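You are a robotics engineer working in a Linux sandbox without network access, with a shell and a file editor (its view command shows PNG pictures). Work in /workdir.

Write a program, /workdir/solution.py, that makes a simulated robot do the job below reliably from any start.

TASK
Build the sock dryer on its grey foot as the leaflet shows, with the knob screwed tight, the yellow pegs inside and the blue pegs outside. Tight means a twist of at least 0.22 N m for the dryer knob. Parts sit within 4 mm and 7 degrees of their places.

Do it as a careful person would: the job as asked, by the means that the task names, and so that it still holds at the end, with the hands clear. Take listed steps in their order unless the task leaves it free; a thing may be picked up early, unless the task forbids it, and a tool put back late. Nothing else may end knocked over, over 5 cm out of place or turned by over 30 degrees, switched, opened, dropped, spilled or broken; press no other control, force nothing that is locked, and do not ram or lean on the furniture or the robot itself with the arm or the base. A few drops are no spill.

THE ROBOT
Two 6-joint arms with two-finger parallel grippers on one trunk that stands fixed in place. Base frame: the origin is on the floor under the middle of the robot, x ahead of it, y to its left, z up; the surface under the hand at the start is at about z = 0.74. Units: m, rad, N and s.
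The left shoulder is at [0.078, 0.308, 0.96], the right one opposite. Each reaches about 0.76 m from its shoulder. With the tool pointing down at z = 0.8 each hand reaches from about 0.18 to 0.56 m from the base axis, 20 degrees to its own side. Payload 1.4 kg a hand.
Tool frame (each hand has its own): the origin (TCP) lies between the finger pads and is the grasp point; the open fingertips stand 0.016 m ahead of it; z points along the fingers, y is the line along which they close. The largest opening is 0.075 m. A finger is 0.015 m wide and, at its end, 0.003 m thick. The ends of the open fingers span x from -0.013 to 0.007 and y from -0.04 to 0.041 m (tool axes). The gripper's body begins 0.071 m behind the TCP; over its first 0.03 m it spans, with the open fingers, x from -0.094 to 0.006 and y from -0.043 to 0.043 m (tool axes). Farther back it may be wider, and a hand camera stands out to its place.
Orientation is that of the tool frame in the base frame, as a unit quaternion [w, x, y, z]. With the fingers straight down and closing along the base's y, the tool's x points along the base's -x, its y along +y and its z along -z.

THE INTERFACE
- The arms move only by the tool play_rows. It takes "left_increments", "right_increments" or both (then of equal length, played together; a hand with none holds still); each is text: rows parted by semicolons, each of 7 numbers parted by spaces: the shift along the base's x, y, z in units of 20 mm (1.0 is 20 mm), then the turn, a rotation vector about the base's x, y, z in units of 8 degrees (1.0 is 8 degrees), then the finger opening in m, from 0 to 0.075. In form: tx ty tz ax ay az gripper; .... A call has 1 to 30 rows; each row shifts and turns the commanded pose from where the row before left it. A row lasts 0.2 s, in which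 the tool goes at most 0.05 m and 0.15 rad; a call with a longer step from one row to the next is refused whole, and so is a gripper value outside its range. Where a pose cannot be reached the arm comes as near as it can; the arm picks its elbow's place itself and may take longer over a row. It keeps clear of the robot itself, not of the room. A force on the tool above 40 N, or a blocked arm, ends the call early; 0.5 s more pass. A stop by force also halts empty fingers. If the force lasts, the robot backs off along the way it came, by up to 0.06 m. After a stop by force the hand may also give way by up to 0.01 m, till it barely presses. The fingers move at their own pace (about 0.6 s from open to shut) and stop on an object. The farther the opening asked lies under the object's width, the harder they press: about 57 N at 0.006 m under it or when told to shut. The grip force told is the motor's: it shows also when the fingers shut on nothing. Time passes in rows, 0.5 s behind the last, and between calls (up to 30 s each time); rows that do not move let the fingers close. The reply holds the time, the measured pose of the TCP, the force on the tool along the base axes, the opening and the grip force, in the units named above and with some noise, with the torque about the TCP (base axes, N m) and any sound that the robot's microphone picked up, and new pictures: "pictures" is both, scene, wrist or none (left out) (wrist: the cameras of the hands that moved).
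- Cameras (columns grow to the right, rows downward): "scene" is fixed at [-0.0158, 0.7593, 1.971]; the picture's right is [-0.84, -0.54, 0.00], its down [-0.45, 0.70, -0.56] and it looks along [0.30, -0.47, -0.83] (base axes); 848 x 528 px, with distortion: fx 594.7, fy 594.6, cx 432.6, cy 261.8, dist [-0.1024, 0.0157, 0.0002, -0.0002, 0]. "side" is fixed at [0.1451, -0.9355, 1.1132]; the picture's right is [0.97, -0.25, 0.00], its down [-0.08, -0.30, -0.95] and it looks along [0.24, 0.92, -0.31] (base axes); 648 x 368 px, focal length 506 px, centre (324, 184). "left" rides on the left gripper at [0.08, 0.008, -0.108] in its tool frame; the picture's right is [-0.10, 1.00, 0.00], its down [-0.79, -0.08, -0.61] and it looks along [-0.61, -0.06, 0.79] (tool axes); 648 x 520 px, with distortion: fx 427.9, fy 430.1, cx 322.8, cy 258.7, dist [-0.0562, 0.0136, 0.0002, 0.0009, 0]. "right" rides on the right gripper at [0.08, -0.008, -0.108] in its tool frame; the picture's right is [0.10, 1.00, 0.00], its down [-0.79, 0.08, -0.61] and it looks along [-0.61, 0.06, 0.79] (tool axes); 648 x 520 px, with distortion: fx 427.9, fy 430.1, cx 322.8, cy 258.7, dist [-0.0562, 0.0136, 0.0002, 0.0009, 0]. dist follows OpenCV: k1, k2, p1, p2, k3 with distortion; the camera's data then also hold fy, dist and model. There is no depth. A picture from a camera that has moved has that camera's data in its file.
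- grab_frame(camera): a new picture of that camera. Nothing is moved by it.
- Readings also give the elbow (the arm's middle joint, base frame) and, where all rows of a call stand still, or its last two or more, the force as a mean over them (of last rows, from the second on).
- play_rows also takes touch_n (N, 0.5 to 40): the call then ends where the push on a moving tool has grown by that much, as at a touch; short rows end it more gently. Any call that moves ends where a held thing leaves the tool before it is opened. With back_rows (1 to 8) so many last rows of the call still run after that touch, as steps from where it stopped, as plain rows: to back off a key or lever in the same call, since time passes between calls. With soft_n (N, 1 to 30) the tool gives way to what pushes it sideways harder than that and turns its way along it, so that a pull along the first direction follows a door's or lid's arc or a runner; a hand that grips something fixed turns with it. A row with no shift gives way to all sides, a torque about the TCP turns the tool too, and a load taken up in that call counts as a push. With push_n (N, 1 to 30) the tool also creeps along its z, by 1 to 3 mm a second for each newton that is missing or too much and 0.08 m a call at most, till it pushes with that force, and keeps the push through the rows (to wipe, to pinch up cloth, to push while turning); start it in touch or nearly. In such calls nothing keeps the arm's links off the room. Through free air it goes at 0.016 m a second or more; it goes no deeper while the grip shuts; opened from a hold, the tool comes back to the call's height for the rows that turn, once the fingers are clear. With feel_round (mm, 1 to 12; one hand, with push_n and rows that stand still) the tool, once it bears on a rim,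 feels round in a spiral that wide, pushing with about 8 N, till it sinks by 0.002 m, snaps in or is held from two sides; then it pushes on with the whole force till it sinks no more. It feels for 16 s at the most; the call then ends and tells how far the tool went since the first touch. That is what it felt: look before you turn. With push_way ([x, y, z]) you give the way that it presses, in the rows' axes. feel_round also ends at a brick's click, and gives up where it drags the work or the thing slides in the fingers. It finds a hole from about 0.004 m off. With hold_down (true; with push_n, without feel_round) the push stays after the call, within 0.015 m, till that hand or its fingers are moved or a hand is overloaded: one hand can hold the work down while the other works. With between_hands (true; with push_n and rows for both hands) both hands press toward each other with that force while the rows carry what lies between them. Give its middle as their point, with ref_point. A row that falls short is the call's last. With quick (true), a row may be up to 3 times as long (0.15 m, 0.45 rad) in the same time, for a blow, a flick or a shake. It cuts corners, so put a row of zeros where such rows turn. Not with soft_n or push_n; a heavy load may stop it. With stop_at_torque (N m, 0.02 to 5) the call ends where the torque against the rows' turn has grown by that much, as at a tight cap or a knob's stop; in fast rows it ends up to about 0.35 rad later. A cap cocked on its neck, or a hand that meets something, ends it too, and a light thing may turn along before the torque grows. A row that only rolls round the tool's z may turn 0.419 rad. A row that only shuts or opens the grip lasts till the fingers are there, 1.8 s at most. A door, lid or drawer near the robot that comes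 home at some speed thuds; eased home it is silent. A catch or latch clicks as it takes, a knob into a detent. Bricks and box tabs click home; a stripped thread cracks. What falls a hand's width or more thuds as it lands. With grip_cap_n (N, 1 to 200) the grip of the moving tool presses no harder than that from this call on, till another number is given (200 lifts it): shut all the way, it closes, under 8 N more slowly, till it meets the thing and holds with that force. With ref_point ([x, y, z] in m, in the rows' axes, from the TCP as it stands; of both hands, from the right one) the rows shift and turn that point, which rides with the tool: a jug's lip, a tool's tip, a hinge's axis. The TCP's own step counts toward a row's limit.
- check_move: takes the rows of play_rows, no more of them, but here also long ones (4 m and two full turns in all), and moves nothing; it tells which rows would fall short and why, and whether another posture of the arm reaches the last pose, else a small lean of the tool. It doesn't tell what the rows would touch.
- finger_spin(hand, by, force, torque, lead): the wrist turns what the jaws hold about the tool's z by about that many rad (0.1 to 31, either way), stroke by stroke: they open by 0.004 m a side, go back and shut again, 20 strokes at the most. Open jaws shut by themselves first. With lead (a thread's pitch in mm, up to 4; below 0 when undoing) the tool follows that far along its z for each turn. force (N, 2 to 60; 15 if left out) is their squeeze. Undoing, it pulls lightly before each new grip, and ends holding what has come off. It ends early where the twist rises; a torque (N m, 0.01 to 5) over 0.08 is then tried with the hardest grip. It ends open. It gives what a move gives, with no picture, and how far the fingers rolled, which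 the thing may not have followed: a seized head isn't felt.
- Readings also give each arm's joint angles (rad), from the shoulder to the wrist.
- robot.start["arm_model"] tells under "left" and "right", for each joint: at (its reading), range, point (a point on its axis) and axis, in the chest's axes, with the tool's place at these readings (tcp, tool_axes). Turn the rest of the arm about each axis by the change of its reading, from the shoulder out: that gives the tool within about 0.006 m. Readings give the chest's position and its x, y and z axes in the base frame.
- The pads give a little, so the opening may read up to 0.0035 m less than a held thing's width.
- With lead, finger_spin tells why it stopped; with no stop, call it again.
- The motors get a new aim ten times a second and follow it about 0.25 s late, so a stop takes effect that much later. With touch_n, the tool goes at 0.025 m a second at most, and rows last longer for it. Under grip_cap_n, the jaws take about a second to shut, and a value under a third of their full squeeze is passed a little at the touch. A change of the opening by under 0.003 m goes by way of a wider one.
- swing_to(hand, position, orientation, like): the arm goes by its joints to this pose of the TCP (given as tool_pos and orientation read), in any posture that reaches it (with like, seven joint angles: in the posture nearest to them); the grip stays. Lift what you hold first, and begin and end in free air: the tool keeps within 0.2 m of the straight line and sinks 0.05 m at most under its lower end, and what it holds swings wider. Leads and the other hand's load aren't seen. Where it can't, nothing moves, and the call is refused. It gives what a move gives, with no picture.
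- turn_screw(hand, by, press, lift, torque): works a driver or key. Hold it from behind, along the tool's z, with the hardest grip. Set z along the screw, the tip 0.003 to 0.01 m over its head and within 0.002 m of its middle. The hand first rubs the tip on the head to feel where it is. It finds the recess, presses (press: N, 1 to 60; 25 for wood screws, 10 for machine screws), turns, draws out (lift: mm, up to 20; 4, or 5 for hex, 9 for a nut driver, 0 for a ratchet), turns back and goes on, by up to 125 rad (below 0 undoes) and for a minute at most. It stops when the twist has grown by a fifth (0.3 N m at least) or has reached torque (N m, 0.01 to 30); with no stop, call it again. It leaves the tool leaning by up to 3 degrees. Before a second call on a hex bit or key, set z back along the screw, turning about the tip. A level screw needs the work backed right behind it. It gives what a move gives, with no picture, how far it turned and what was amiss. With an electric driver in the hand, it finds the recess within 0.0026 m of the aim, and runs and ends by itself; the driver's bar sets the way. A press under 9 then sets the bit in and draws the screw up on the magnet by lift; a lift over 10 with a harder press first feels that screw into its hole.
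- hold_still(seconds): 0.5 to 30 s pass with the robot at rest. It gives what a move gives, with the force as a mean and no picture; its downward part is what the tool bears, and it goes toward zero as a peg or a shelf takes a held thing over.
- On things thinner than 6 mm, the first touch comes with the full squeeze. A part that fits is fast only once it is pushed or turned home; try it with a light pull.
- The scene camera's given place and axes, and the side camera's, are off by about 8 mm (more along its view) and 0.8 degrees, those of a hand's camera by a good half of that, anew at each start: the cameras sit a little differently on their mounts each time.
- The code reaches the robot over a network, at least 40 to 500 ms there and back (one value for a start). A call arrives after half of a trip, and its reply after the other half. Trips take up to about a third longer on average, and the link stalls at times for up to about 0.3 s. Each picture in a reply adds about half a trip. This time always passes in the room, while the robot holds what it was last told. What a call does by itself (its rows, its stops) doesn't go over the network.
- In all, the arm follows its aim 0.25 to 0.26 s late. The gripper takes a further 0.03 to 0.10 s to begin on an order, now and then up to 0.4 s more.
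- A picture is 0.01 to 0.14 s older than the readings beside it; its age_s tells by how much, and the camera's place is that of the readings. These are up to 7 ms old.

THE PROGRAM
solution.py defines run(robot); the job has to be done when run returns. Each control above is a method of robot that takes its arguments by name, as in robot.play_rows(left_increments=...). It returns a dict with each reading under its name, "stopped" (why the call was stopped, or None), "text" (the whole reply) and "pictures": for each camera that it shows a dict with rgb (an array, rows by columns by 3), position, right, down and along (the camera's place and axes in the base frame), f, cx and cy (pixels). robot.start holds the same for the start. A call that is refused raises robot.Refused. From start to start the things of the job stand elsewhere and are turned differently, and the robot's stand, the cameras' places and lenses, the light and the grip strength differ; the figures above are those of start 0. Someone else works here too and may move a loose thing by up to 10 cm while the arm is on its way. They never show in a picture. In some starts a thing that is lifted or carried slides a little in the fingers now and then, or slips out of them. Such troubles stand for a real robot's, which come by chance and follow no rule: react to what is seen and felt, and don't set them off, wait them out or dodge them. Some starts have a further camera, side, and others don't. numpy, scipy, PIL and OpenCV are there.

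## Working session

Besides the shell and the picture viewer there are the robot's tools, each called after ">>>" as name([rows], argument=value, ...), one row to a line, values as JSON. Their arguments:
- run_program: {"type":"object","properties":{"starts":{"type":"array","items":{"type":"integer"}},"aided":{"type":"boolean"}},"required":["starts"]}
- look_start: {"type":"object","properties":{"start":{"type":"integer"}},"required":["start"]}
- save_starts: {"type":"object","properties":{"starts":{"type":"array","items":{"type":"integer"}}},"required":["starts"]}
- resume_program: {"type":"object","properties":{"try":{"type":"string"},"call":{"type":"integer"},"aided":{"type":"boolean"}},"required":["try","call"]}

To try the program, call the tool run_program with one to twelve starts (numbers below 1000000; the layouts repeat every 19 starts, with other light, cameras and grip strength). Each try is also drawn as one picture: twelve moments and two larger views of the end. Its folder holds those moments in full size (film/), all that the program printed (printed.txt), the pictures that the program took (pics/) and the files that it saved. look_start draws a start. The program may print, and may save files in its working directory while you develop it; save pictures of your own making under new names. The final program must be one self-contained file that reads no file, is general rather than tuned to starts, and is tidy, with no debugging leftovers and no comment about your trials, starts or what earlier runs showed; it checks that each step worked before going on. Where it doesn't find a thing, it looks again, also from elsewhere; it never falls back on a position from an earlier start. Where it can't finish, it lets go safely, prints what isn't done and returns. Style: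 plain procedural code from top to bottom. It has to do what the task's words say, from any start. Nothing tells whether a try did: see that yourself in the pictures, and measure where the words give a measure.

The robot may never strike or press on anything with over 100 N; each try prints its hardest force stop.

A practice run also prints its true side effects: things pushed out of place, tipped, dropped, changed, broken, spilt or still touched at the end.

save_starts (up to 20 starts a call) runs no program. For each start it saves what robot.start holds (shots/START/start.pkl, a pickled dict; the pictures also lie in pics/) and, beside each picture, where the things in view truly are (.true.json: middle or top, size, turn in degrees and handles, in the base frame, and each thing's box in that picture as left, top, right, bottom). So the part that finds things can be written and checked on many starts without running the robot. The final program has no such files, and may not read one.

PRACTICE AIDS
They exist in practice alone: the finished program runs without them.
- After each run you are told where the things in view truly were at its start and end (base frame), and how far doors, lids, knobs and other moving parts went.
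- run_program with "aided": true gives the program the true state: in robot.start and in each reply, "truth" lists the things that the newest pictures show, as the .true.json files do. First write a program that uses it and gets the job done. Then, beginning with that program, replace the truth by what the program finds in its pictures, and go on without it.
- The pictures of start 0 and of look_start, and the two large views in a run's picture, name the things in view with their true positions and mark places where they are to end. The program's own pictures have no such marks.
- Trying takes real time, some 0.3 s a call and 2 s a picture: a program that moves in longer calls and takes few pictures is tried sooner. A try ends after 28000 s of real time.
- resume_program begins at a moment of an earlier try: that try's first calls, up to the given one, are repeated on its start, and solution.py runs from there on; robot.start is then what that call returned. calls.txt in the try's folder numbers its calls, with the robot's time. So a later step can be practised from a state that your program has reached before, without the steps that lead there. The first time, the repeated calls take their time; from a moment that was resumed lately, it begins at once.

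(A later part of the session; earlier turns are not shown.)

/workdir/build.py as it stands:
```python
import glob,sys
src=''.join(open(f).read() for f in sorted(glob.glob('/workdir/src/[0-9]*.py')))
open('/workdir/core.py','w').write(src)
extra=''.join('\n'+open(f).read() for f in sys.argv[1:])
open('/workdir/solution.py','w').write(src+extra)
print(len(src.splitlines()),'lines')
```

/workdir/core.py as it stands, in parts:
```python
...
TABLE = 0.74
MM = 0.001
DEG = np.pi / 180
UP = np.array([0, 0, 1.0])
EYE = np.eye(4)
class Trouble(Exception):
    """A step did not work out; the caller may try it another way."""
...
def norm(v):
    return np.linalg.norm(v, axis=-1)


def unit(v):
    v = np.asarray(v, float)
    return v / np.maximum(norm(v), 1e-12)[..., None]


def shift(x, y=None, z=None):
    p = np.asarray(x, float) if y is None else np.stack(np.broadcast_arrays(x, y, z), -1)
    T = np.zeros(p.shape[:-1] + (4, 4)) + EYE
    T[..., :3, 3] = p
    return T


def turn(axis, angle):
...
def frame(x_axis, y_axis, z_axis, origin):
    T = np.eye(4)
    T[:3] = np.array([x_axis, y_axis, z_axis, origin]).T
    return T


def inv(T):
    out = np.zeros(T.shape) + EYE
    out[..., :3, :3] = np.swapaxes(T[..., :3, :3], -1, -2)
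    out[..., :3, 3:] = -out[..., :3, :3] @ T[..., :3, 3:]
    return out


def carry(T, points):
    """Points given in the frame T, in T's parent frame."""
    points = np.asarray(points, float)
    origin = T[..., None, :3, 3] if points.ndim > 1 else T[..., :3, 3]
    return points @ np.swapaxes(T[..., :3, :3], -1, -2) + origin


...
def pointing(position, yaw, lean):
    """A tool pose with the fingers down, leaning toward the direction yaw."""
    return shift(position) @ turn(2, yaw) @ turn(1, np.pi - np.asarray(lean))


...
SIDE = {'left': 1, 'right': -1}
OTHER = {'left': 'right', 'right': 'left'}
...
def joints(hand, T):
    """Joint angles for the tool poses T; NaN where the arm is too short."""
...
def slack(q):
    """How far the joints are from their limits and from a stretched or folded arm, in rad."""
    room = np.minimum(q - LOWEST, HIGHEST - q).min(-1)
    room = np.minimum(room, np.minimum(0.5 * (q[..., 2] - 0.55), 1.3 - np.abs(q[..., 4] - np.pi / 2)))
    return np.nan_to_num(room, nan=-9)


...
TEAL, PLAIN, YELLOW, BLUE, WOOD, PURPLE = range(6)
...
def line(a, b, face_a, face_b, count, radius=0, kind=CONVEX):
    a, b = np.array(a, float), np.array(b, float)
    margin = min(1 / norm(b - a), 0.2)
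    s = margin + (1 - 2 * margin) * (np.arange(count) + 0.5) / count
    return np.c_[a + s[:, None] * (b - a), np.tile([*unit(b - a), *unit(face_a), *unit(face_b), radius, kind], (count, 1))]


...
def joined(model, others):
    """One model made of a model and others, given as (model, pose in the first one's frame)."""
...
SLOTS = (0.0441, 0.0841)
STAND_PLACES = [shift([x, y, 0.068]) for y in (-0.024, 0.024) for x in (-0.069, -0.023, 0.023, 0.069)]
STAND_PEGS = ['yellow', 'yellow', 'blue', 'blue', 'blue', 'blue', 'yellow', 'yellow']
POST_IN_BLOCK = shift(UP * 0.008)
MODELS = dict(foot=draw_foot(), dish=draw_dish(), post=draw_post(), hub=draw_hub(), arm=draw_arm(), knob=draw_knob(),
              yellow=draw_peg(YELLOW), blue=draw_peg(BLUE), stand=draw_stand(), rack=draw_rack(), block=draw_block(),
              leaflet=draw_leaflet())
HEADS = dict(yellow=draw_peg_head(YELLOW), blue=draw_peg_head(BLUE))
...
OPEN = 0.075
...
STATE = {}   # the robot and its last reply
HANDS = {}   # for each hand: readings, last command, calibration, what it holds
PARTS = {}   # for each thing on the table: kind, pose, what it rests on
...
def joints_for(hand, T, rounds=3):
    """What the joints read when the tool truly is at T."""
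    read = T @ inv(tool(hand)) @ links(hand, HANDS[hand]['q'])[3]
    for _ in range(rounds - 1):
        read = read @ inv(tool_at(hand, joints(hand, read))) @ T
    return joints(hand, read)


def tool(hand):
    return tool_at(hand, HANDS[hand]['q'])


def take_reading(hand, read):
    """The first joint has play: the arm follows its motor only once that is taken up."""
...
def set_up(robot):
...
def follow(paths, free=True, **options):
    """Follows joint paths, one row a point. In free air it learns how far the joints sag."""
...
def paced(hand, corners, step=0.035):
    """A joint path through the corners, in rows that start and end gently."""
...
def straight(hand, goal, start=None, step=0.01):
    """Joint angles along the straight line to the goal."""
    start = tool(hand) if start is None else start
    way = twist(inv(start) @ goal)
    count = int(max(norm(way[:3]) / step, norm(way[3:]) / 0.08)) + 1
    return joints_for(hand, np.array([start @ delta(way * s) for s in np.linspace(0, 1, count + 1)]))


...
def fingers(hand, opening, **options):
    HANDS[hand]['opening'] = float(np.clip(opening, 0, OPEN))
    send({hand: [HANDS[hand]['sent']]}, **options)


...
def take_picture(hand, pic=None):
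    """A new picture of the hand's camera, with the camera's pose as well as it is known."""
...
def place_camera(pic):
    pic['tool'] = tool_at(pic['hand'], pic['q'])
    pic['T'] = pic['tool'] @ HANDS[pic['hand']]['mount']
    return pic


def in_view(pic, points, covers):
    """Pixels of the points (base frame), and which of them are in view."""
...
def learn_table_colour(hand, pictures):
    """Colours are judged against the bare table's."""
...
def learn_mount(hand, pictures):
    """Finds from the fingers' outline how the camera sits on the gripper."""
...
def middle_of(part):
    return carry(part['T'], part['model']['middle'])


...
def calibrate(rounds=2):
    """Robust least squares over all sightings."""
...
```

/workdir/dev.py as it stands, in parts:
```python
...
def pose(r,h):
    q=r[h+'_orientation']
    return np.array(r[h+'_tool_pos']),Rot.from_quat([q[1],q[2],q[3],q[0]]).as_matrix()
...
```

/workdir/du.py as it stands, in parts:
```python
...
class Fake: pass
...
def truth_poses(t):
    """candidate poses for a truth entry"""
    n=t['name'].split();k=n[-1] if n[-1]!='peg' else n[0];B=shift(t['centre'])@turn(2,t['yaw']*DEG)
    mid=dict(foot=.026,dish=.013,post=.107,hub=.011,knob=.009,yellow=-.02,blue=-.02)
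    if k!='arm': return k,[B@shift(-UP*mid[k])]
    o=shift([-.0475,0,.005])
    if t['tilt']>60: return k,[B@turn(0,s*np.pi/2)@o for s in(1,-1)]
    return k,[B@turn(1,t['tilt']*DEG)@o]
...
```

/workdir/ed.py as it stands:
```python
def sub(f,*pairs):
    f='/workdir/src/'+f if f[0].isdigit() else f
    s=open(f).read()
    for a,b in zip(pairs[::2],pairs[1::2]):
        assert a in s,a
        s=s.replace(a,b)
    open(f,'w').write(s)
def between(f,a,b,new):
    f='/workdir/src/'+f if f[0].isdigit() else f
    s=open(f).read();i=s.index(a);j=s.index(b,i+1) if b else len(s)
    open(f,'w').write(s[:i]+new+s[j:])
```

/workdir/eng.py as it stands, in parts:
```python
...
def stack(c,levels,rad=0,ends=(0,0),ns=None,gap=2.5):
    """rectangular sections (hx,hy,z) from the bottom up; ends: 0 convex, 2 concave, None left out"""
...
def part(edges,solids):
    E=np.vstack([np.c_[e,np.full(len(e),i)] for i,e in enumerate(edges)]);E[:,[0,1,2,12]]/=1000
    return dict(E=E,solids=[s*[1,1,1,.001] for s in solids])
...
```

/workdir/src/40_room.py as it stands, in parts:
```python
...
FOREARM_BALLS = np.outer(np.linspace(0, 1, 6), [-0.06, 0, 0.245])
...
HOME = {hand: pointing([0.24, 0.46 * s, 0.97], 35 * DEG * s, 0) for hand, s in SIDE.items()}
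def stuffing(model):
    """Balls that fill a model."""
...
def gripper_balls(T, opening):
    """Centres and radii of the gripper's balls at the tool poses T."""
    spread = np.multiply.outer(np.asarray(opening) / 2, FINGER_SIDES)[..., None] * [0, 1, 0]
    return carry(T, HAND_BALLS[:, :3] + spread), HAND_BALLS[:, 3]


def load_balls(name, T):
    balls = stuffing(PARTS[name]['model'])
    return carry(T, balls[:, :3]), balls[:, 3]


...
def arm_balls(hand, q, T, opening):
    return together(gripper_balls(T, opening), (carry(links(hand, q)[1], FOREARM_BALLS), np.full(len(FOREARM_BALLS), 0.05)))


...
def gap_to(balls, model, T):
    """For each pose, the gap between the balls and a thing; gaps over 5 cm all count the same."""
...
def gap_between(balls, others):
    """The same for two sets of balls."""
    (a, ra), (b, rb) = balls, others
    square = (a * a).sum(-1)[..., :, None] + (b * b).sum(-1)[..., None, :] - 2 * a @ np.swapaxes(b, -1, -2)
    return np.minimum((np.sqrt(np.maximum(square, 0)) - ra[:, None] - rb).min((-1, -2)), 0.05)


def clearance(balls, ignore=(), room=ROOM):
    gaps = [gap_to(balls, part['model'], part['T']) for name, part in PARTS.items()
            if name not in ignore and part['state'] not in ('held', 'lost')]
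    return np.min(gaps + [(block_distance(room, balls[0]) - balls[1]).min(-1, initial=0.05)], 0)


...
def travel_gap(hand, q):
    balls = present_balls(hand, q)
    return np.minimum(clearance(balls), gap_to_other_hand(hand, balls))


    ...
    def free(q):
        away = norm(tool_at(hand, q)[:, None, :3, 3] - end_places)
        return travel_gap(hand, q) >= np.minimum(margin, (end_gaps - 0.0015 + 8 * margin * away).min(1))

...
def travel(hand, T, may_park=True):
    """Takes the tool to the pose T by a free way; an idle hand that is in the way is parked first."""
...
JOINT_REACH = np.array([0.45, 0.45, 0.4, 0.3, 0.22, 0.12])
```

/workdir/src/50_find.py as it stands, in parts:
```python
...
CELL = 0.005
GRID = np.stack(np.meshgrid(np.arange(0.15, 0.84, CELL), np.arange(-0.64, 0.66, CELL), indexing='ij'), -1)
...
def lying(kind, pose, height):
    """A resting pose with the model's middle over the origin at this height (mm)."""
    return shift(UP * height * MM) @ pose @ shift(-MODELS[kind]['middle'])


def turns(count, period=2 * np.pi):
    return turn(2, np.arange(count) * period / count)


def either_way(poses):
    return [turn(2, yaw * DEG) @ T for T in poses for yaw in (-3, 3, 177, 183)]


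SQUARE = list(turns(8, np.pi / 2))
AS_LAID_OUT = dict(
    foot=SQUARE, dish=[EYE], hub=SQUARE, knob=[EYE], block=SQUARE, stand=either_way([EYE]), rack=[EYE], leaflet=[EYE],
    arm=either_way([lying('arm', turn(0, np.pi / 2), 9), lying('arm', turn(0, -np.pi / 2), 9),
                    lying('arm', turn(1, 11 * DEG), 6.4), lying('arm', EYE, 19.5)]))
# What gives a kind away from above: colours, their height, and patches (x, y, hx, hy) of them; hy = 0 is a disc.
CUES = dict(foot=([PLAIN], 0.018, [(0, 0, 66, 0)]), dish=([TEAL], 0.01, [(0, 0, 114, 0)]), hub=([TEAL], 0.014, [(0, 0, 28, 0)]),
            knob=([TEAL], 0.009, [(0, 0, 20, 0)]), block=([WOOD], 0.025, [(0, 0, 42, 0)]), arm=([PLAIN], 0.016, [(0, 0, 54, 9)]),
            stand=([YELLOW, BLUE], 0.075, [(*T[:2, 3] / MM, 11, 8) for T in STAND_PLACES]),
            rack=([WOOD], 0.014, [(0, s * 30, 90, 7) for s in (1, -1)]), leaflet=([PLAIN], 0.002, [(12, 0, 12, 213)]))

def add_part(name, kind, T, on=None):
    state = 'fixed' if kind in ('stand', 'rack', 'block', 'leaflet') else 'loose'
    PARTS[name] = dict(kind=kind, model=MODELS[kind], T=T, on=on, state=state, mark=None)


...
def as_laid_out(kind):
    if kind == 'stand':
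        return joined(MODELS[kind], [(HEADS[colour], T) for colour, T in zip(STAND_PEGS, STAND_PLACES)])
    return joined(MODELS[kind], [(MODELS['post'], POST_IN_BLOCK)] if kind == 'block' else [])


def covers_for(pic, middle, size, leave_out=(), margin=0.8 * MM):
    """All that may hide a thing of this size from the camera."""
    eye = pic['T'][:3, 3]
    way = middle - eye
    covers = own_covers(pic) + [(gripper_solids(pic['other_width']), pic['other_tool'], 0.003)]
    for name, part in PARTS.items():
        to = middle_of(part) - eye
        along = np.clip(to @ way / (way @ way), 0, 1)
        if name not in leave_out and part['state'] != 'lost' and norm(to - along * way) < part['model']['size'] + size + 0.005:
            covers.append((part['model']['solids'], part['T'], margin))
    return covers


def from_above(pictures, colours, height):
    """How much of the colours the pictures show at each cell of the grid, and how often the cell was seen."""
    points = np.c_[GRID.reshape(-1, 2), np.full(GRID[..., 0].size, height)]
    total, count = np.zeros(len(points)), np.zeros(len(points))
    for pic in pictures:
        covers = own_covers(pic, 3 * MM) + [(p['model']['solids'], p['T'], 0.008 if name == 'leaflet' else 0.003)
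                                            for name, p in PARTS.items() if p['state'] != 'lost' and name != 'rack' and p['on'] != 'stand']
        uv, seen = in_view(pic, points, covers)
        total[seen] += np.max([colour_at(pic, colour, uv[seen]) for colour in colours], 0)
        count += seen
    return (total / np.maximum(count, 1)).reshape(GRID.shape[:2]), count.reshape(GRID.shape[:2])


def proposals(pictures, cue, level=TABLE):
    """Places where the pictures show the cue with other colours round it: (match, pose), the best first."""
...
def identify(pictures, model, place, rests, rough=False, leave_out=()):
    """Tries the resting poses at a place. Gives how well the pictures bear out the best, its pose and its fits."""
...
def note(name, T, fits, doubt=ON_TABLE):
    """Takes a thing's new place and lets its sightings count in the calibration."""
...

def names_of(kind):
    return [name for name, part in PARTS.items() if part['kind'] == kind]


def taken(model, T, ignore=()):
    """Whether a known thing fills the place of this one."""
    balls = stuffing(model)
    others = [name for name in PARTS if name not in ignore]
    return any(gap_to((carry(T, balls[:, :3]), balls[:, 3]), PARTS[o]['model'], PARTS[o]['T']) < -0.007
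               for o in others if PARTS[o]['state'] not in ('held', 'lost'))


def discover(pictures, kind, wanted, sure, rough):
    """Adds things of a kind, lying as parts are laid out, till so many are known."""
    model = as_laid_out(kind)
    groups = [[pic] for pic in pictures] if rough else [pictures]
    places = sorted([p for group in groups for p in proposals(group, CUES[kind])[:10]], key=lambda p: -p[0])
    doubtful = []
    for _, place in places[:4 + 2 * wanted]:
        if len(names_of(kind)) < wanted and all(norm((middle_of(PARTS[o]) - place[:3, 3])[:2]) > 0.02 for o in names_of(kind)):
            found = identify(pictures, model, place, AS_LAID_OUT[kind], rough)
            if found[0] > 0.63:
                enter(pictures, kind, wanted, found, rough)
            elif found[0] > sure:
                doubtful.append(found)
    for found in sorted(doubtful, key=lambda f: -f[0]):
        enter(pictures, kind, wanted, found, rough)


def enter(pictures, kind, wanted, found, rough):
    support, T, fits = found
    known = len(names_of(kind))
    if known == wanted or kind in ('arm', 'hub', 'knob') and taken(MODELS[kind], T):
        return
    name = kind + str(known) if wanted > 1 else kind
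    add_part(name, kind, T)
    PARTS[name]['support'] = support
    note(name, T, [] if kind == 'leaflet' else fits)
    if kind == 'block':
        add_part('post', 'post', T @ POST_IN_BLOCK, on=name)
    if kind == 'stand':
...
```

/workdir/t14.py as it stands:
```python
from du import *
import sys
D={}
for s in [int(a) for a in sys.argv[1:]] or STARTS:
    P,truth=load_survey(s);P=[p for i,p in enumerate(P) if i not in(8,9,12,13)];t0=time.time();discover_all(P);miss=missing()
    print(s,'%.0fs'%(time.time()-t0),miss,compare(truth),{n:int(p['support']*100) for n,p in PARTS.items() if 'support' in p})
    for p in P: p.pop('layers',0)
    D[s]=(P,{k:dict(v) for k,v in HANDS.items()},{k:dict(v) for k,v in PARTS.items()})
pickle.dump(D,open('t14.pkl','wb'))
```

```bash
cd /workdir
python - <<'E'
from ed import *
sub('40_room.py',"part['state'] not in ('held', 'lost')","part['state'] != 'held'")
sub('50_find.py',"name not in leave_out and part['state'] != 'lost' and","name not in leave_out and","p['state'] != 'lost' and name != 'rack' and p['on'] != 'stand'","name != 'rack' and p['on'] != 'stand'",
"""    if kind == 'stand':
        return joined(MODELS[kind], [(HEADS""","""    if kind == 'leaflet':
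        return dict(MODELS[kind], solids=[])
    if kind == 'stand':
        return joined(MODELS[kind], [(HEADS""",
"# What gives a kind","""FALLEN = dict(
    arm=either_way([lying('arm', turn(0, np.pi), 14.5)]), hub=[lying('hub', T @ turn(0, np.pi), 11) for T in SQUARE],
    knob=[lying('knob', turn(0, np.pi), 9.5)], post=either_way([lying('post', turn(1, np.pi / 2), 8)]),
    **{colour: either_way([lying(colour, turn(1, 92.5 * DEG) @ turn(2, np.pi / 2), 5.9), lying(colour, turn(1, 83 * DEG), 7.6)])
       for colour in ('yellow', 'blue')})
# What gives a kind""",
"leaflet=([PLAIN], 0.002, [(12, 0, 12, 213)]))","""leaflet=([PLAIN], 0.002, [(12, 0, 12, 213)]),
            post=([PLAIN], 0.012, [(0, 0, 100, 8)]), yellow=([YELLOW], 0.008, [(0, 0, 30, 7)]), blue=([BLUE], 0.008, [(0, 0, 30, 7)]))""")
between('50_find.py','def names_of',None,'''def names_of(kind):
    return [name for name, part in PARTS.items() if part['kind'] == kind]


def missing():
    return [kind for kind, wanted in WANTED.items() if len(names_of(kind)) < wanted]


def forget(name):
    for other in [other for other, part in PARTS.items() if part['on'] == name]:
        forget(other)
    del PARTS[name]


def taken(model, T):
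    """Whether a known thing fills the place of this one."""
    balls = stuffing(model)
    return clearance((carry(T, balls[:, :3]), balls[:, 3])) < -0.007


def discover(pictures, kind, sure, first_time):
    """Adds the missing things of a kind. At first all lie as laid out; later they may have fallen, also into the dish."""
    rough = first_time and kind in ('foot', 'dish', 'stand')
    rests = AS_LAID_OUT.get(kind, []) + ([] if first_time else FALLEN.get(kind, []))
    groups = [[pic] for pic in pictures] if rough else [pictures]
    places = [p for group in groups for p in proposals(group, CUES[kind])[:10]]
    if kind in FALLEN and 'dish' in PARTS and not first_time:
        dish = PARTS['dish']['T']
        places += [p for p in proposals(pictures, CUES[kind], dish[2, 3] + 0.0032) if norm((p[1] - dish)[:2, 3]) < 0.11]
    doubtful = []
    for _, place in sorted(places, key=lambda p: -p[0])[:4 + 2 * WANTED[kind]] if rests else []:
        if kind in missing() and all(norm(middle_of(PARTS[o]) - place[:3, 3]) > 0.03 for o in names_of(kind)):
            found = identify(pictures, as_laid_out(kind), place, rests, rough)
            if found[0] > 0.65:
                enter(pictures, kind, found, rough)
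            elif found[0] > sure:
                doubtful.append(found)
    for found in sorted(doubtful, key=lambda f: -f[0]):
        enter(pictures, kind, found, rough)


def enter(pictures, kind, found, rough):
    support, T, fits = found
    if kind not in missing() or kind in FALLEN and taken(MODELS[kind], T):
        return
    name = kind if WANTED[kind] == 1 else next(kind + str(k) for k in range(9) if kind + str(k) not in PARTS)
    add_part(name, kind, T)
    PARTS[name]['support'] = support
    note(name, T, [] if kind == 'leaflet' else fits)
    if kind == 'block':
        add_part('post', 'post', T @ POST_IN_BLOCK, on=name)
    if kind == 'stand':
        for k, (colour, place) in enumerate(zip(STAND_PEGS, STAND_PLACES)):
            add_part(colour + str(k), colour, T @ place, on=name)
    calibrate(8 if rough else 2)
    for pic in pictures:
        place_camera(pic)


# The large things come first: they calibrate the arms for the small ones.
WANTED = dict(foot=1, dish=1, stand=1, block=1, leaflet=1, hub=1, knob=1, rack=1, arm=4, post=1, yellow=4, blue=4)


def discover_all(pictures, sure, first_time):
    for kind in WANTED:
        if kind in missing():
            discover(pictures, kind, sure, first_time)


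# ---------------------------------------------------------------- looking

SURVEY = [((0.23, 0.38, 0.96), -70, 0), ((0.29, 0.17, 1.0), -30, -2), ((0.36, 0.16, 0.97), -15, 14),
          ((0.36, 0.42, 0.98), 5, 12), ((0.24, 0.22, 0.96), 70, 0)]


def view_merit(hand, T, points, leave_out):
    """The share of the points that the hand's camera would see from the tool pose T."""
    pic = dict(HANDS[hand]['lens'], tool=T, T=T @ HANDS[hand]['mount'], width=HANDS[hand]['width'],
               other_tool=tool(OTHER[hand]), other_width=HANDS[OTHER[hand]]['width'])
    middle = points.mean(0)
    return in_view(pic, points, covers_for(pic, middle, norm(points - middle).max(), leave_out, 0.003))[1].mean()


def viewpoint(hand, points, near, far, leave_out=(), liking=lambda sight: -0.3 * sight[:, 2]):
    """A free tool pose from which the camera sees the points well, and its merit. liking judges lines of sight."""
    random, count, middle = STATE['random'], 1500, points.mean(0)
    R = pointing(np.zeros((count, 3)), random.uniform(-np.pi, np.pi, count), random.uniform(-30, 50, count) * DEG)
    R = R @ turn(0, random.normal(0, 0.15, count))
    rays = unit(np.c_[random.uniform(-0.12, 0.12, count), random.uniform(-0.35, 0.1, count), np.ones(count)])
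    poses = shift(middle - carry(R @ HANDS[hand]['mount'] @ shift(rays * random.uniform(near, far, (count, 1))), np.zeros(3))) @ R
    poses[0] = tool(hand)
    q = joints_for(hand, poses, 2)
    way = middle - (poses @ HANDS[hand]['mount'])[:, :3, 3]
    merit = liking(unit(way)) - 1.5 * norm(way) - 0.25 * norm((q - HANDS[hand]['q']) * JOINT_REACH) + np.minimum(slack(q), 0.25)
    best = np.nonzero(slack(q) > 0.08)[0]
    best = best[np.argsort(-merit[best])[:200]]
    if len(best):
        best = best[travel_gap(hand, q[best]) > 0.03][:40]
    return max([(merit[k] + 2 * view_merit(hand, poses[k], points, leave_out), poses[k]) for k in best],
               key=lambda v: v[0], default=(-9, None))


def free_hands():
    return [hand for hand in SIDE if not HANDS[hand]['holds']]


def picture_of(points, near=0.2, far=0.36, leave_out=(), **options):
    """Takes a picture of the points with the free hand that can see them best."""
    for hand in free_hands():
        if HANDS[hand]['opening'] < OPEN:
            fingers(hand, OPEN)
    views = [(*viewpoint(hand, points, near, far, leave_out, **options), hand) for hand in free_hands()]
    _, T, hand = max(views, key=lambda v: v[0])
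    if T is None:
        raise Trouble('no place to look from')
    travel(hand, T)
    return take_picture(hand)


def next_to_see(pictures, kind, near, tried):
    """Points round the likeliest place of a missing thing: where its colour shows, or where no picture has looked."""
    colours, height, _ = CUES[kind]
    amount, count = from_above(pictures, colours, TABLE + height)
    points = np.dstack([GRID, np.full(count.shape, TABLE + height)])
    bare = clearance((points.reshape(-1, 1, 3) + UP * 0.004, np.zeros(1))).reshape(count.shape) > 0.004
    bare &= (GRID[..., 0] > 0.165) & (GRID[..., 0] < 0.76) & (np.abs(GRID[..., 1]) < 0.56)
    interest = cv2.GaussianBlur(bare * (amount * 5 + (count == 0)), (0, 0), 0.04 / CELL)
    interest *= 1 / (1 + (norm(GRID - near[:2]) / (0.6 if near[2] == 0 else 0.12)) ** 2)
    for place in tried:
        interest *= 1 - 0.9 * np.exp(-0.5 * (norm(GRID - place) / 0.06) ** 2)
    tried.append(GRID.reshape(-1, 2)[interest.argmax()])
    return points[::3, ::3][(bare & (norm(GRID - tried[-1]) < 0.09))[::3, ::3]]


def search(pictures, near=(0.35, 0, 0), first_time=False):
    """Looks from one place after another till all things are known."""
    tried = []
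    for attempt in range(12):
        if pictures:
            discover_all(pictures, 0.65 if attempt < 3 else 0.55 if attempt < 7 else 0.47, first_time)
        if not missing():
            return
        try:
            pictures.append(picture_of(next_to_see(pictures, missing()[0], np.array(near), tried), 0.24, 0.4))
        except Trouble as trouble:
            print('look:', trouble)
    raise Trouble('not found: ' + ', '.join(missing()))


def survey(robot):
    """Both hands look over the table from a few places high above it."""
    pictures = [take_picture(hand, robot.start['pictures'][hand]) for hand in SIDE]
    for position, yaw, lean in SURVEY:
        poses = {hand: pointing(np.multiply(position, [1, s, 1]), yaw * s * DEG, lean * DEG) for hand, s in SIDE.items()}
        if follow({hand: paced(hand, straight(hand, poses[hand])) for hand in SIDE}):
            raise Trouble('stopped while looking round')
        pictures += [take_picture(hand) for hand in SIDE]
    for hand in SIDE:
        own = [pic for pic in pictures if pic['hand'] == hand]
        learn_table_colour(hand, own)
        learn_mount(hand, own[:4])
        HANDS[hand]['lens'] = own[0]
    search([place_camera(pic) for pic in pictures], first_time=True)
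''')
sub('t14.py','discover_all(P);','discover_all(P,.65,True);')
E
cat > src/60_plan.py <<'E'


# ---------------------------------------------------------------- choosing grips

STANDOFF = 0.045
FINGER_GAP = 0.006
HOVER = 0.018


def grips_about(centre, closing, width, depths, cost=0.0, placing=True, step=10):
    """Grips from all round one closing line, as rows: tool pose in the part's frame, width, cost, fit for placing."""
    y = np.array(closing, float)
    down = -UP if abs(y[2]) < 0.5 else np.array([0, 1.0, 0])
    rows = []
    for angle in np.arange(0, 360, step) * DEG:
        z = np.cos(angle) * down + np.sin(angle) * np.cross(down, y)
        rows += [(frame(np.cross(y, z), y, z, (centre - depth * z) * MM), width * MM, cost + 0.04 * depth, placing) for depth in depths]
    return rows


def list_grips(kind):
    X, Y = np.eye(3)[:2]
    all_round = turns(24)[:, :3, 0]
    if kind == 'foot':
        return [g for y in all_round for g in grips_about(UP * 35, y, 34, [7])]
    if kind == 'dish':
        return [g for y in all_round for g in grips_about(UP * 16, y, 46.3, [7])]
    if kind == 'knob':
        return [g for y in all_round for g in grips_about(UP * 7, y, 40, [11.5, 14])]
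    if kind == 'hub':
        return ([g for y in all_round for g in grips_about(UP * 12, y, 56, [7, 12])] +
                [g for x in all_round[3::6] for s in (1, -1) for g in grips_about(UP * 11 + 20 * x, s * UP, 22, [9], 1, False, 15)])
    if kind == 'post':
        return [g for y in (X, Y, -X, -Y) for z, cost in ((166, 0), (150, 0.3), (105, 0.5), (50, 0.8))
                for g in grips_about(UP * z, y, 16, [4, 11], cost, step=6)]
    if kind == 'arm':
        return ([g for x in (14, 24, 34, 47, 64, 85) for s in (1, -1)
                 for g in grips_about(X * x + UP * 5, s * Y, 18, [6, 10, 13], 0.012 * abs(x - 26))] +
                [g for x, cost in ((14, 0.1), (25, 0), (64, 0), (96, 0.4)) for s in (1, -1)
                 for g in grips_about(X * x + UP * 5, s * UP, 10, [9.5, 13], cost, False)])
    return ([g for z in (7, 8.5, 10) for s in (1, -1) for g in grips_about(UP * z, s * X, 22, [10, 13], 0.15 * (z - 7), step=5)] +
            [g for z in (7, 8.5) for s in (1, -1) for g in grips_about(UP * z, s * Y, 14, [10, 13], 0.15 * (z - 7))] +
            [g for y, width in ((X, 15.5), (-X, 15.5), (Y, 9), (-Y, 9)) for z in (-8, -30)
             for g in grips_about(UP * z, y, width - (z < -20) * abs(y[0]) * 2.5, [8, 13], 0.6, False, 15)])


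# For each kind: how deep it goes into its place, the point that goes in first, and the tool's best lean for that.
FITS = dict(foot=(0, (0, 0, 0), 0), dish=(0.0335, (0, 0, 0), 5), post=(0.036, (0, 0, 0), 12), hub=(0.037, (0, 0, 0), 15),
            arm=(0.02, (0, 0, -0.02), 15), knob=(0.005, (0, 0, 0), 0),
            yellow=(0.052, (0, 0, -0.052), 25), blue=(0.052, (0, 0, -0.052), 25))


def grips(kind):
    """The grips that leave the fingers clear of the part itself."""
    model = MODELS[kind]
    if 'grips' not in model:
        poses, widths, costs, placing = (np.array(column) for column in zip(*list_grips(kind)))
        clear = np.min([gap_to(gripper_balls(poses @ shift(-UP * back), widths + 2 * FINGER_GAP), model, EYE)
                        for back in (0, 0.02, STANDOFF)], 0) > 0.0018
        lean = np.arctan2(-poses[:, 2, 0], -poses[:, 2, 2]) / DEG
        placing &= (np.abs(lean) < 1) if kind == 'knob' else (lean > -25) & (lean < 66)
        extra = np.where(placing, 0.5 * ((lean - FITS[kind][2]) / 25) ** 2, np.inf)
        model['grips'] = dict(pose=poses[clear], width=widths[clear], cost=costs[clear], placing=extra[clear])
    return model['grips']


def reach_cost(hand, poses):
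    """poses: for each choice, the key poses of the tool. Gives the cost of reaching them, and the joint angles."""
    q = joints_for(hand, poses, 2)
    room = slack(q).min(-1)
    return np.where(room > 0.05, 4 * np.maximum(0.3 - room, 0), np.inf), q


def stance_costs(hand, poses, openings, costs, ignore, count=300):
    """Adds the costs of reach and of tight room to the cheapest choices; all others become infinite."""
    total = np.full(len(poses), np.inf)
    some = np.nonzero(np.isfinite(costs))[0]
    reach, q = reach_cost(hand, poses[some])
    order = np.argsort(costs[some] + reach)[:np.isfinite(reach).sum()]
    for first in range(0, len(order), count):
        k = order[first:first + count]
        gap = clearance(arm_balls(hand, q[k], poses[some[k]], openings[some[k], None]), ignore).min(1)
        total[some[k]] = np.where(gap > 0.0018, costs[some[k]] + reach[k] + 60 * np.maximum(0.006 - gap, 0), np.inf)
        if np.isfinite(total).sum() > count / 3:
            break
    return total


def lift_for(name):
    """How far a thing has to go straight up before it is free."""
    return dict(stand=0.066, block=0.055).get(PARTS[name]['on'], 0.004 if name == 'foot' else 0.04)


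def taking_costs(hand, name, T, costs, count=300):
    """The cost of each grip for taking a thing up from the pose T, or setting it down there."""
    table = grips(PARTS[name]['kind'])
    at = T @ table['pose']
    keys = np.stack([at, at @ shift(-UP * 0.02), at @ shift(-UP * STANDOFF), shift(UP * lift_for(name)) @ at], 1)
    costs = np.where(at[:, 2, 2] < -0.2, costs + 0.5 * (1 + at[:, 2, 2]), np.inf)
    return stance_costs(hand, keys, table['width'] + 2 * FINGER_GAP, costs, [name], count)


def placing_costs(hand, name, poses, widths, costs, goals, count=300):
    """The cost of each grip (rows) for fitting the thing at each goal (columns)."""
    at = (np.array(goals)[None] @ poses[:, None]).reshape(-1, 4, 4)
    over = shift(UP * (FITS[PARTS[name]['kind']][0] + HOVER)) @ at
    keys = np.stack([at, at @ shift(-UP * 0.035), over], 1)
    total = stance_costs(hand, keys, np.repeat(widths + 0.008, len(goals)), np.repeat(costs, len(goals)), [name], count)
    return total.reshape(len(poses), len(goals))


def plan_direct(name, goals, T=None):
    """The best way to take a thing and fit it with one grip: cost, hand, the grip's number, the goal's number."""
    table, T = grips(PARTS[name]['kind']), PARTS[name]['T'] if T is None else T
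    best = (np.inf, None, None, None)
    for hand in SIDE:
        costs = taking_costs(hand, name, T, table['cost'] + table['placing'] + PARTS[name].get('failed', 0), 600)
        some = np.argsort(costs)[:min(np.isfinite(costs).sum(), 4000 // len(goals))]
        if len(some):
            total = placing_costs(hand, name, table['pose'][some], table['width'][some], costs[some], goals)
            k, goal = np.unravel_index(total.argmin(), total.shape)
            best = min(best, (total.min(), hand, some[k], goal), key=lambda b: b[0])
    return best


def spread_choice(costs, poses, count):
    """The cheapest grips, leaving out near twins."""
    chosen = []
    for k in np.argsort(costs)[:np.isfinite(costs).sum()]:
        if len(chosen) < count and all(np.abs(poses[k] - poses[j])[:3] .dot([1, 1, 1, 30]).max() > 0.25 for j in chosen):
            chosen.append(k)
    return np.array(chosen, int)


def plan_meeting(name, giver, held, held_width, takes, take_costs):
    """Where the other hand can take a thing over: cost, the taker's grip number, the thing's pose."""
    table, taker, random = grips(PARTS[name]['kind']), OTHER[giver], STATE['random']
    backs = shift(-UP * np.array([[0], [0.02], [STANDOFF]]))
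    giving = gripper_balls(held @ backs, held_width + 2 * FINGER_GAP)
    taking = gripper_balls(table['pose'][takes, None] @ backs, table['width'][takes, None] + 2 * FINGER_GAP)
    gaps = np.minimum(gap_between(taking, (giving[0][0], giving[1])).min(1), gap_between((taking[0][:, :1], taking[1]), giving).min(1))
    costs = np.where(gaps > 0.012, take_costs + 25 * np.maximum(0.03 - gaps, 0), np.inf)
    count = 1500
    best = (np.inf, None, None)
    for k in np.argsort(costs)[:min(np.isfinite(costs).sum(), 3)]:
        R = turn(2, random.uniform(-np.pi, np.pi, count)) @ turn(1, np.pi - random.uniform(0, 1.5, count))
        T = R @ turn(2, random.uniform(-np.pi, np.pi, count)) @ inv(held)
        T = T[(T @ table['pose'][takes[k]])[:, 2, 2] < 0.1]
        T = shift(random.uniform([0.26, -0.22, 0.83], [0.5, 0.25, 1.05], (len(T), 3))) @ T
        keys = {giver: (T @ held)[:, None] @ backs[::2], taker: (T @ table['pose'][takes[k]])[:, None] @ backs[::2]}
        reach = {hand: reach_cost(hand, keys[hand]) for hand in SIDE}
        total = costs[k] + reach[giver][0] + reach[taker][0] + 2 * (T[:, 2, 3] - 0.83)
        some = np.argsort(total)[:min(np.isfinite(total).sum(), 60)]
        if len(some):
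            balls = {hand: arm_balls(hand, reach[hand][1][some], keys[hand][some], 0.04) for hand in SIDE}
            wrists = [(b[0][:, 0, -len(FOREARM_BALLS) - 5:], b[1][-len(FOREARM_BALLS) - 5:]) for b in balls.values()]
            gap = np.min([clearance(b, [name]).min(1) for b in balls.values()] +
                         [clearance(load_balls(name, T[some]), [name]), gap_between(*wrists) + 0.01], 0)
            total = np.where(gap > 0.025, total[some], np.inf)
            best = min(best, (total.min(), takes[k], T[some[total.argmin()]]), key=lambda b: b[0])
    return best


def takers(hand, name, goals):
    """Grips with which a hand could fit the thing, and their costs."""
    table = grips(PARTS[name]['kind'])
    some = np.nonzero(np.isfinite(table['placing']))[0]
    costs = placing_costs(hand, name, table['pose'][some], table['width'][some], (table['cost'] + table['placing'])[some],
                          goals[::1 + len(goals) // 9], 900).min(1)
    chosen = spread_choice(costs, table['pose'][some], 40)
    return some[chosen], costs[chosen]


def plan_hand_over(name, goals):
    """The best way to take a thing with one hand and fit it with the other: cost, the first hand, its grip's number."""
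    table = grips(PARTS[name]['kind'])
    best = (np.inf, None, None)
    for giver in SIDE:
        costs = taking_costs(giver, name, PARTS[name]['T'], table['cost'] + PARTS[name].get('failed', 0))
        gives = spread_choice(costs, table['pose'], 14)
        takes, take_costs = takers(OTHER[giver], name, goals) if len(gives) else ([], [])
        for k in gives if len(takes) else []:
            if costs[k] + take_costs.min() < best[0]:
                meeting = plan_meeting(name, giver, table['pose'][k], table['width'][k], takes, take_costs)
                best = min(best, (costs[k] + meeting[0], giver, k), key=lambda b: b[0])
    return best


# ---------------------------------------------------------------- where the parts belong

SOCKET_FLOOR = 0.016


def places_for(kind):
    """The free places for a part of this kind, as (thing it goes on, its pose in that thing's frame)."""
    if kind == 'dish':
        return [('foot', shift(UP * 0.0185) @ T) for T in turns(24)]
    if kind == 'post':
        return [('foot', shift(UP * SOCKET_FLOOR) @ T) for T in turns(4)]
    if kind == 'hub':
        return [('post', shift(UP * 0.177) @ T) for T in turns(4)]
    if kind == 'knob':
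        return [('post', shift(UP * 0.209) @ T) for T in turns(24)]
    if kind == 'arm':
        places = [('hub', T @ shift([0.0181, 0, 0.022])) for T in turns(4)]
    else:
        places = [(arm, shift([SLOTS[kind == 'blue'], 0, 0.01]) @ T) for arm in names_of('arm') for T in turns(2)]
    filled = [PARTS[name]['T'][:3, 3] for name in names_of(kind) if PARTS[name]['state'] == 'fitted']
    return [(on, seat) for on, seat in places if all(norm((PARTS[on]['T'] @ seat)[:3, 3] - p) > 0.015 for p in filled)]


def goals_for(kind):
    return [PARTS[on]['T'] @ seat for on, seat in places_for(kind)]
E
python build.py; cat >> du.py <<'E'
import json
def layout(s):
    r=Fake();r.start=pickle.load(open(f'shots/{s}/start.pkl','rb'));set_up(r);seen={}
    for f in('scene','side','left','right'):
        f=f'shots/{s}/pics/000_{f}.true.json'
        if os.path.exists(f):
            for t in json.load(open(f))['things']: seen[tuple(t['centre'])]=t
    pegs=[t for t in seen.values() if 'peg' in t['name']];c=np.mean([t['centre'] for t in pegs],0);n=0
    assert len(pegs)==8,(s,len(pegs))
    S=shift([c[0],c[1],TABLE])@turn(2,pegs[0]['yaw']*DEG);add_part('stand','stand',S)
    for k,(col,T) in enumerate(zip(STAND_PEGS,STAND_PLACES)): add_part(col+str(k),col,S@T,on='stand')
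    for t in seen.values():
        if 'peg' in t['name']: continue
        k,Ts=truth_poses(t);name=k+str(n)*(k=='arm');n+=k=='arm';add_part(name,k,Ts[(s+n)%len(Ts)])
        if k=='post': add_part('block','block',Ts[0]@inv(POST_IN_BLOCK));PARTS['post']['on']='block'
    for h in SIDE: take_reading(h,joints(h,HOME[h]))
def seat_now(name,goal):
    on,seat=places_for(PARTS[name]['kind'])[goal];PARTS[name].update(T=PARTS[on]['T']@seat,on=on,state='fitted')
E
cat > t18.py <<'E'
from du import *
layout(0);print(list(PARTS));add_part('knob','knob',shift([.4,.2,TABLE]))
for k in FITS: t0=time.time();print(k,len(grips(k)['pose']),np.isfinite(grips(k)['placing']).sum(),'%.1fs'%(time.time()-t0),end='; ')
print()
for site in((.30,.04,0),(.30,.04,45),(.30,.04,20),(.30,.04,-20),(.30,0,0),(.34,.08,0),(.34,.08,45),(.33,.0,0)):
    layout(0);add_part('knob','knob',shift([.42,.25,TABLE]));PARTS['foot']['T']=shift([*site[:2],TABLE])@turn(2,site[2]*DEG);line=[]
    for k in range(4): PARTS['arm%d'%k]['T']=shift([.36,-.22-.05*k,TABLE])@turn(2,np.pi/2)@lying('arm',turn(1,11*DEG),6.4) if k%2 else shift([.36,.25,TABLE])@lying('arm',turn(1,11*DEG),6.4)@shift([0,.06*k,0])
    for kind in['dish','post','hub']+['arm']*4+['knob']+['yellow']*4+['blue']*4:
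        t0=time.time();b=min([(*plan_direct(n,goals_for(kind)),n) for n in names_of(kind) if PARTS[n]['state']=='loose'],key=lambda b:b[0])
        if b[1] is None: line.append(kind[0]+':X');seat_now(b[4],0);continue
        G=grips(kind)['pose'][b[2]];line.append('%s:%.1f%s%d'%(kind[0],b[0],b[1][0],round(np.arctan2(-G[2,0],-G[2,2])/DEG)));seat_now(b[4],b[3])
    print(site,' '.join(line),'%.1fs'%(time.time()-t0))
E
python t18.py
```

```text
1603 lines
['stand', 'yellow0', 'yellow1', 'blue2', 'blue3', 'blue4', 'blue5', 'yellow6', 'yellow7', 'foot', 'dish', 'post', 'block', 'hub', 'arm0', 'arm1', 'arm2', 'arm3']
foot 360 216 0.3s; dish 216 192 0.3s; post 1244 220 0.4s; hub 1920 432 0.3s; arm 1486 324 0.2s; knob 1728 48 0.2s; yellow 1536 300 0.2s; blue 1536 300 0.2s; 
(0.3, 0.04, 0) d:0.3l0 p:0.5l30 h:0.7l30 a:0.3l20 a:0.3l20 a:0.5r30 a:0.6r30 k:X y:1.1r30 y:1.1r25 y:1.5r40 y:1.7r40 b:1.0r25 b:1.2r30 b:1.8r45 b:1.9r40 0.0s
(0.3, 0.04, 45) d:0.3l0 p:0.5l30 h:0.7l30 a:0.3l20 a:0.4r20 a:0.5r30 a:X k:X y:1.0r25 y:1.1r30 y:1.2r30 y:1.7r40 b:1.0r25 b:1.1r20 b:1.3r35 b:1.9r40 0.1s
(0.3, 0.04, 20) d:0.3l0 p:0.5l30 h:0.7l30 a:0.3l20 a:0.4r20 a:0.5r30 a:X k:X y:1.1r30 y:1.1r25 y:1.4r40 y:1.7r40 b:1.0r25 b:1.3r30 b:1.8r45 b:1.9r40 0.0s
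(0.3, 0.04, -20) d:0.3l0 p:0.5l30 h:0.7l30 a:0.3l20 a:0.4r20 a:0.5r30 a:X k:X y:1.0r25 y:1.1r30 y:1.3r30 y:1.7r40 b:1.0r25 b:1.1r30 b:1.3r35 b:1.9r40 0.0s
(0.3, 0, 0) d:0.3l0 p:0.5l30 h:0.7l30 a:0.3r20 a:0.3l20 a:0.5l30 a:0.5r20 k:X y:1.1r25 y:1.2r30 y:1.3r35 y:1.6r30 b:1.0r25 b:1.2r30 b:1.5r40 b:1.6r40 0.1s
(0.34, 0.08, 0) d:0.3l0 p:0.5l30 h:0.7l30 a:0.3l20 a:0.3l20 a:0.9r30 a:0.9r40 k:X y:1.3r35 y:1.4r30 y:2.1r50 y:2.6r40 b:1.2r30 b:1.3r35 b:2.5r60 b:X 0.1s
(0.34, 0.08, 45) d:0.3l0 p:0.5l30 h:0.7l30 a:0.3l20 a:0.4r20 a:0.9r40 a:X k:X y:1.1r30 y:1.3r35 y:1.4r40 y:2.3r40 b:1.1r30 b:1.3r35 b:1.6r40 b:X 0.0s
(0.33, 0.0, 0) d:0.3l0 p:0.5l30 h:0.7l30 a:0.4r20 a:0.5l30 a:0.5r30 a:2.0l-10 k:X y:1.2r30 y:1.2r30 y:1.5r40 y:1.7r40 b:1.0r25 b:1.2r30 b:1.8r40 b:1.9r40 0.0s
```

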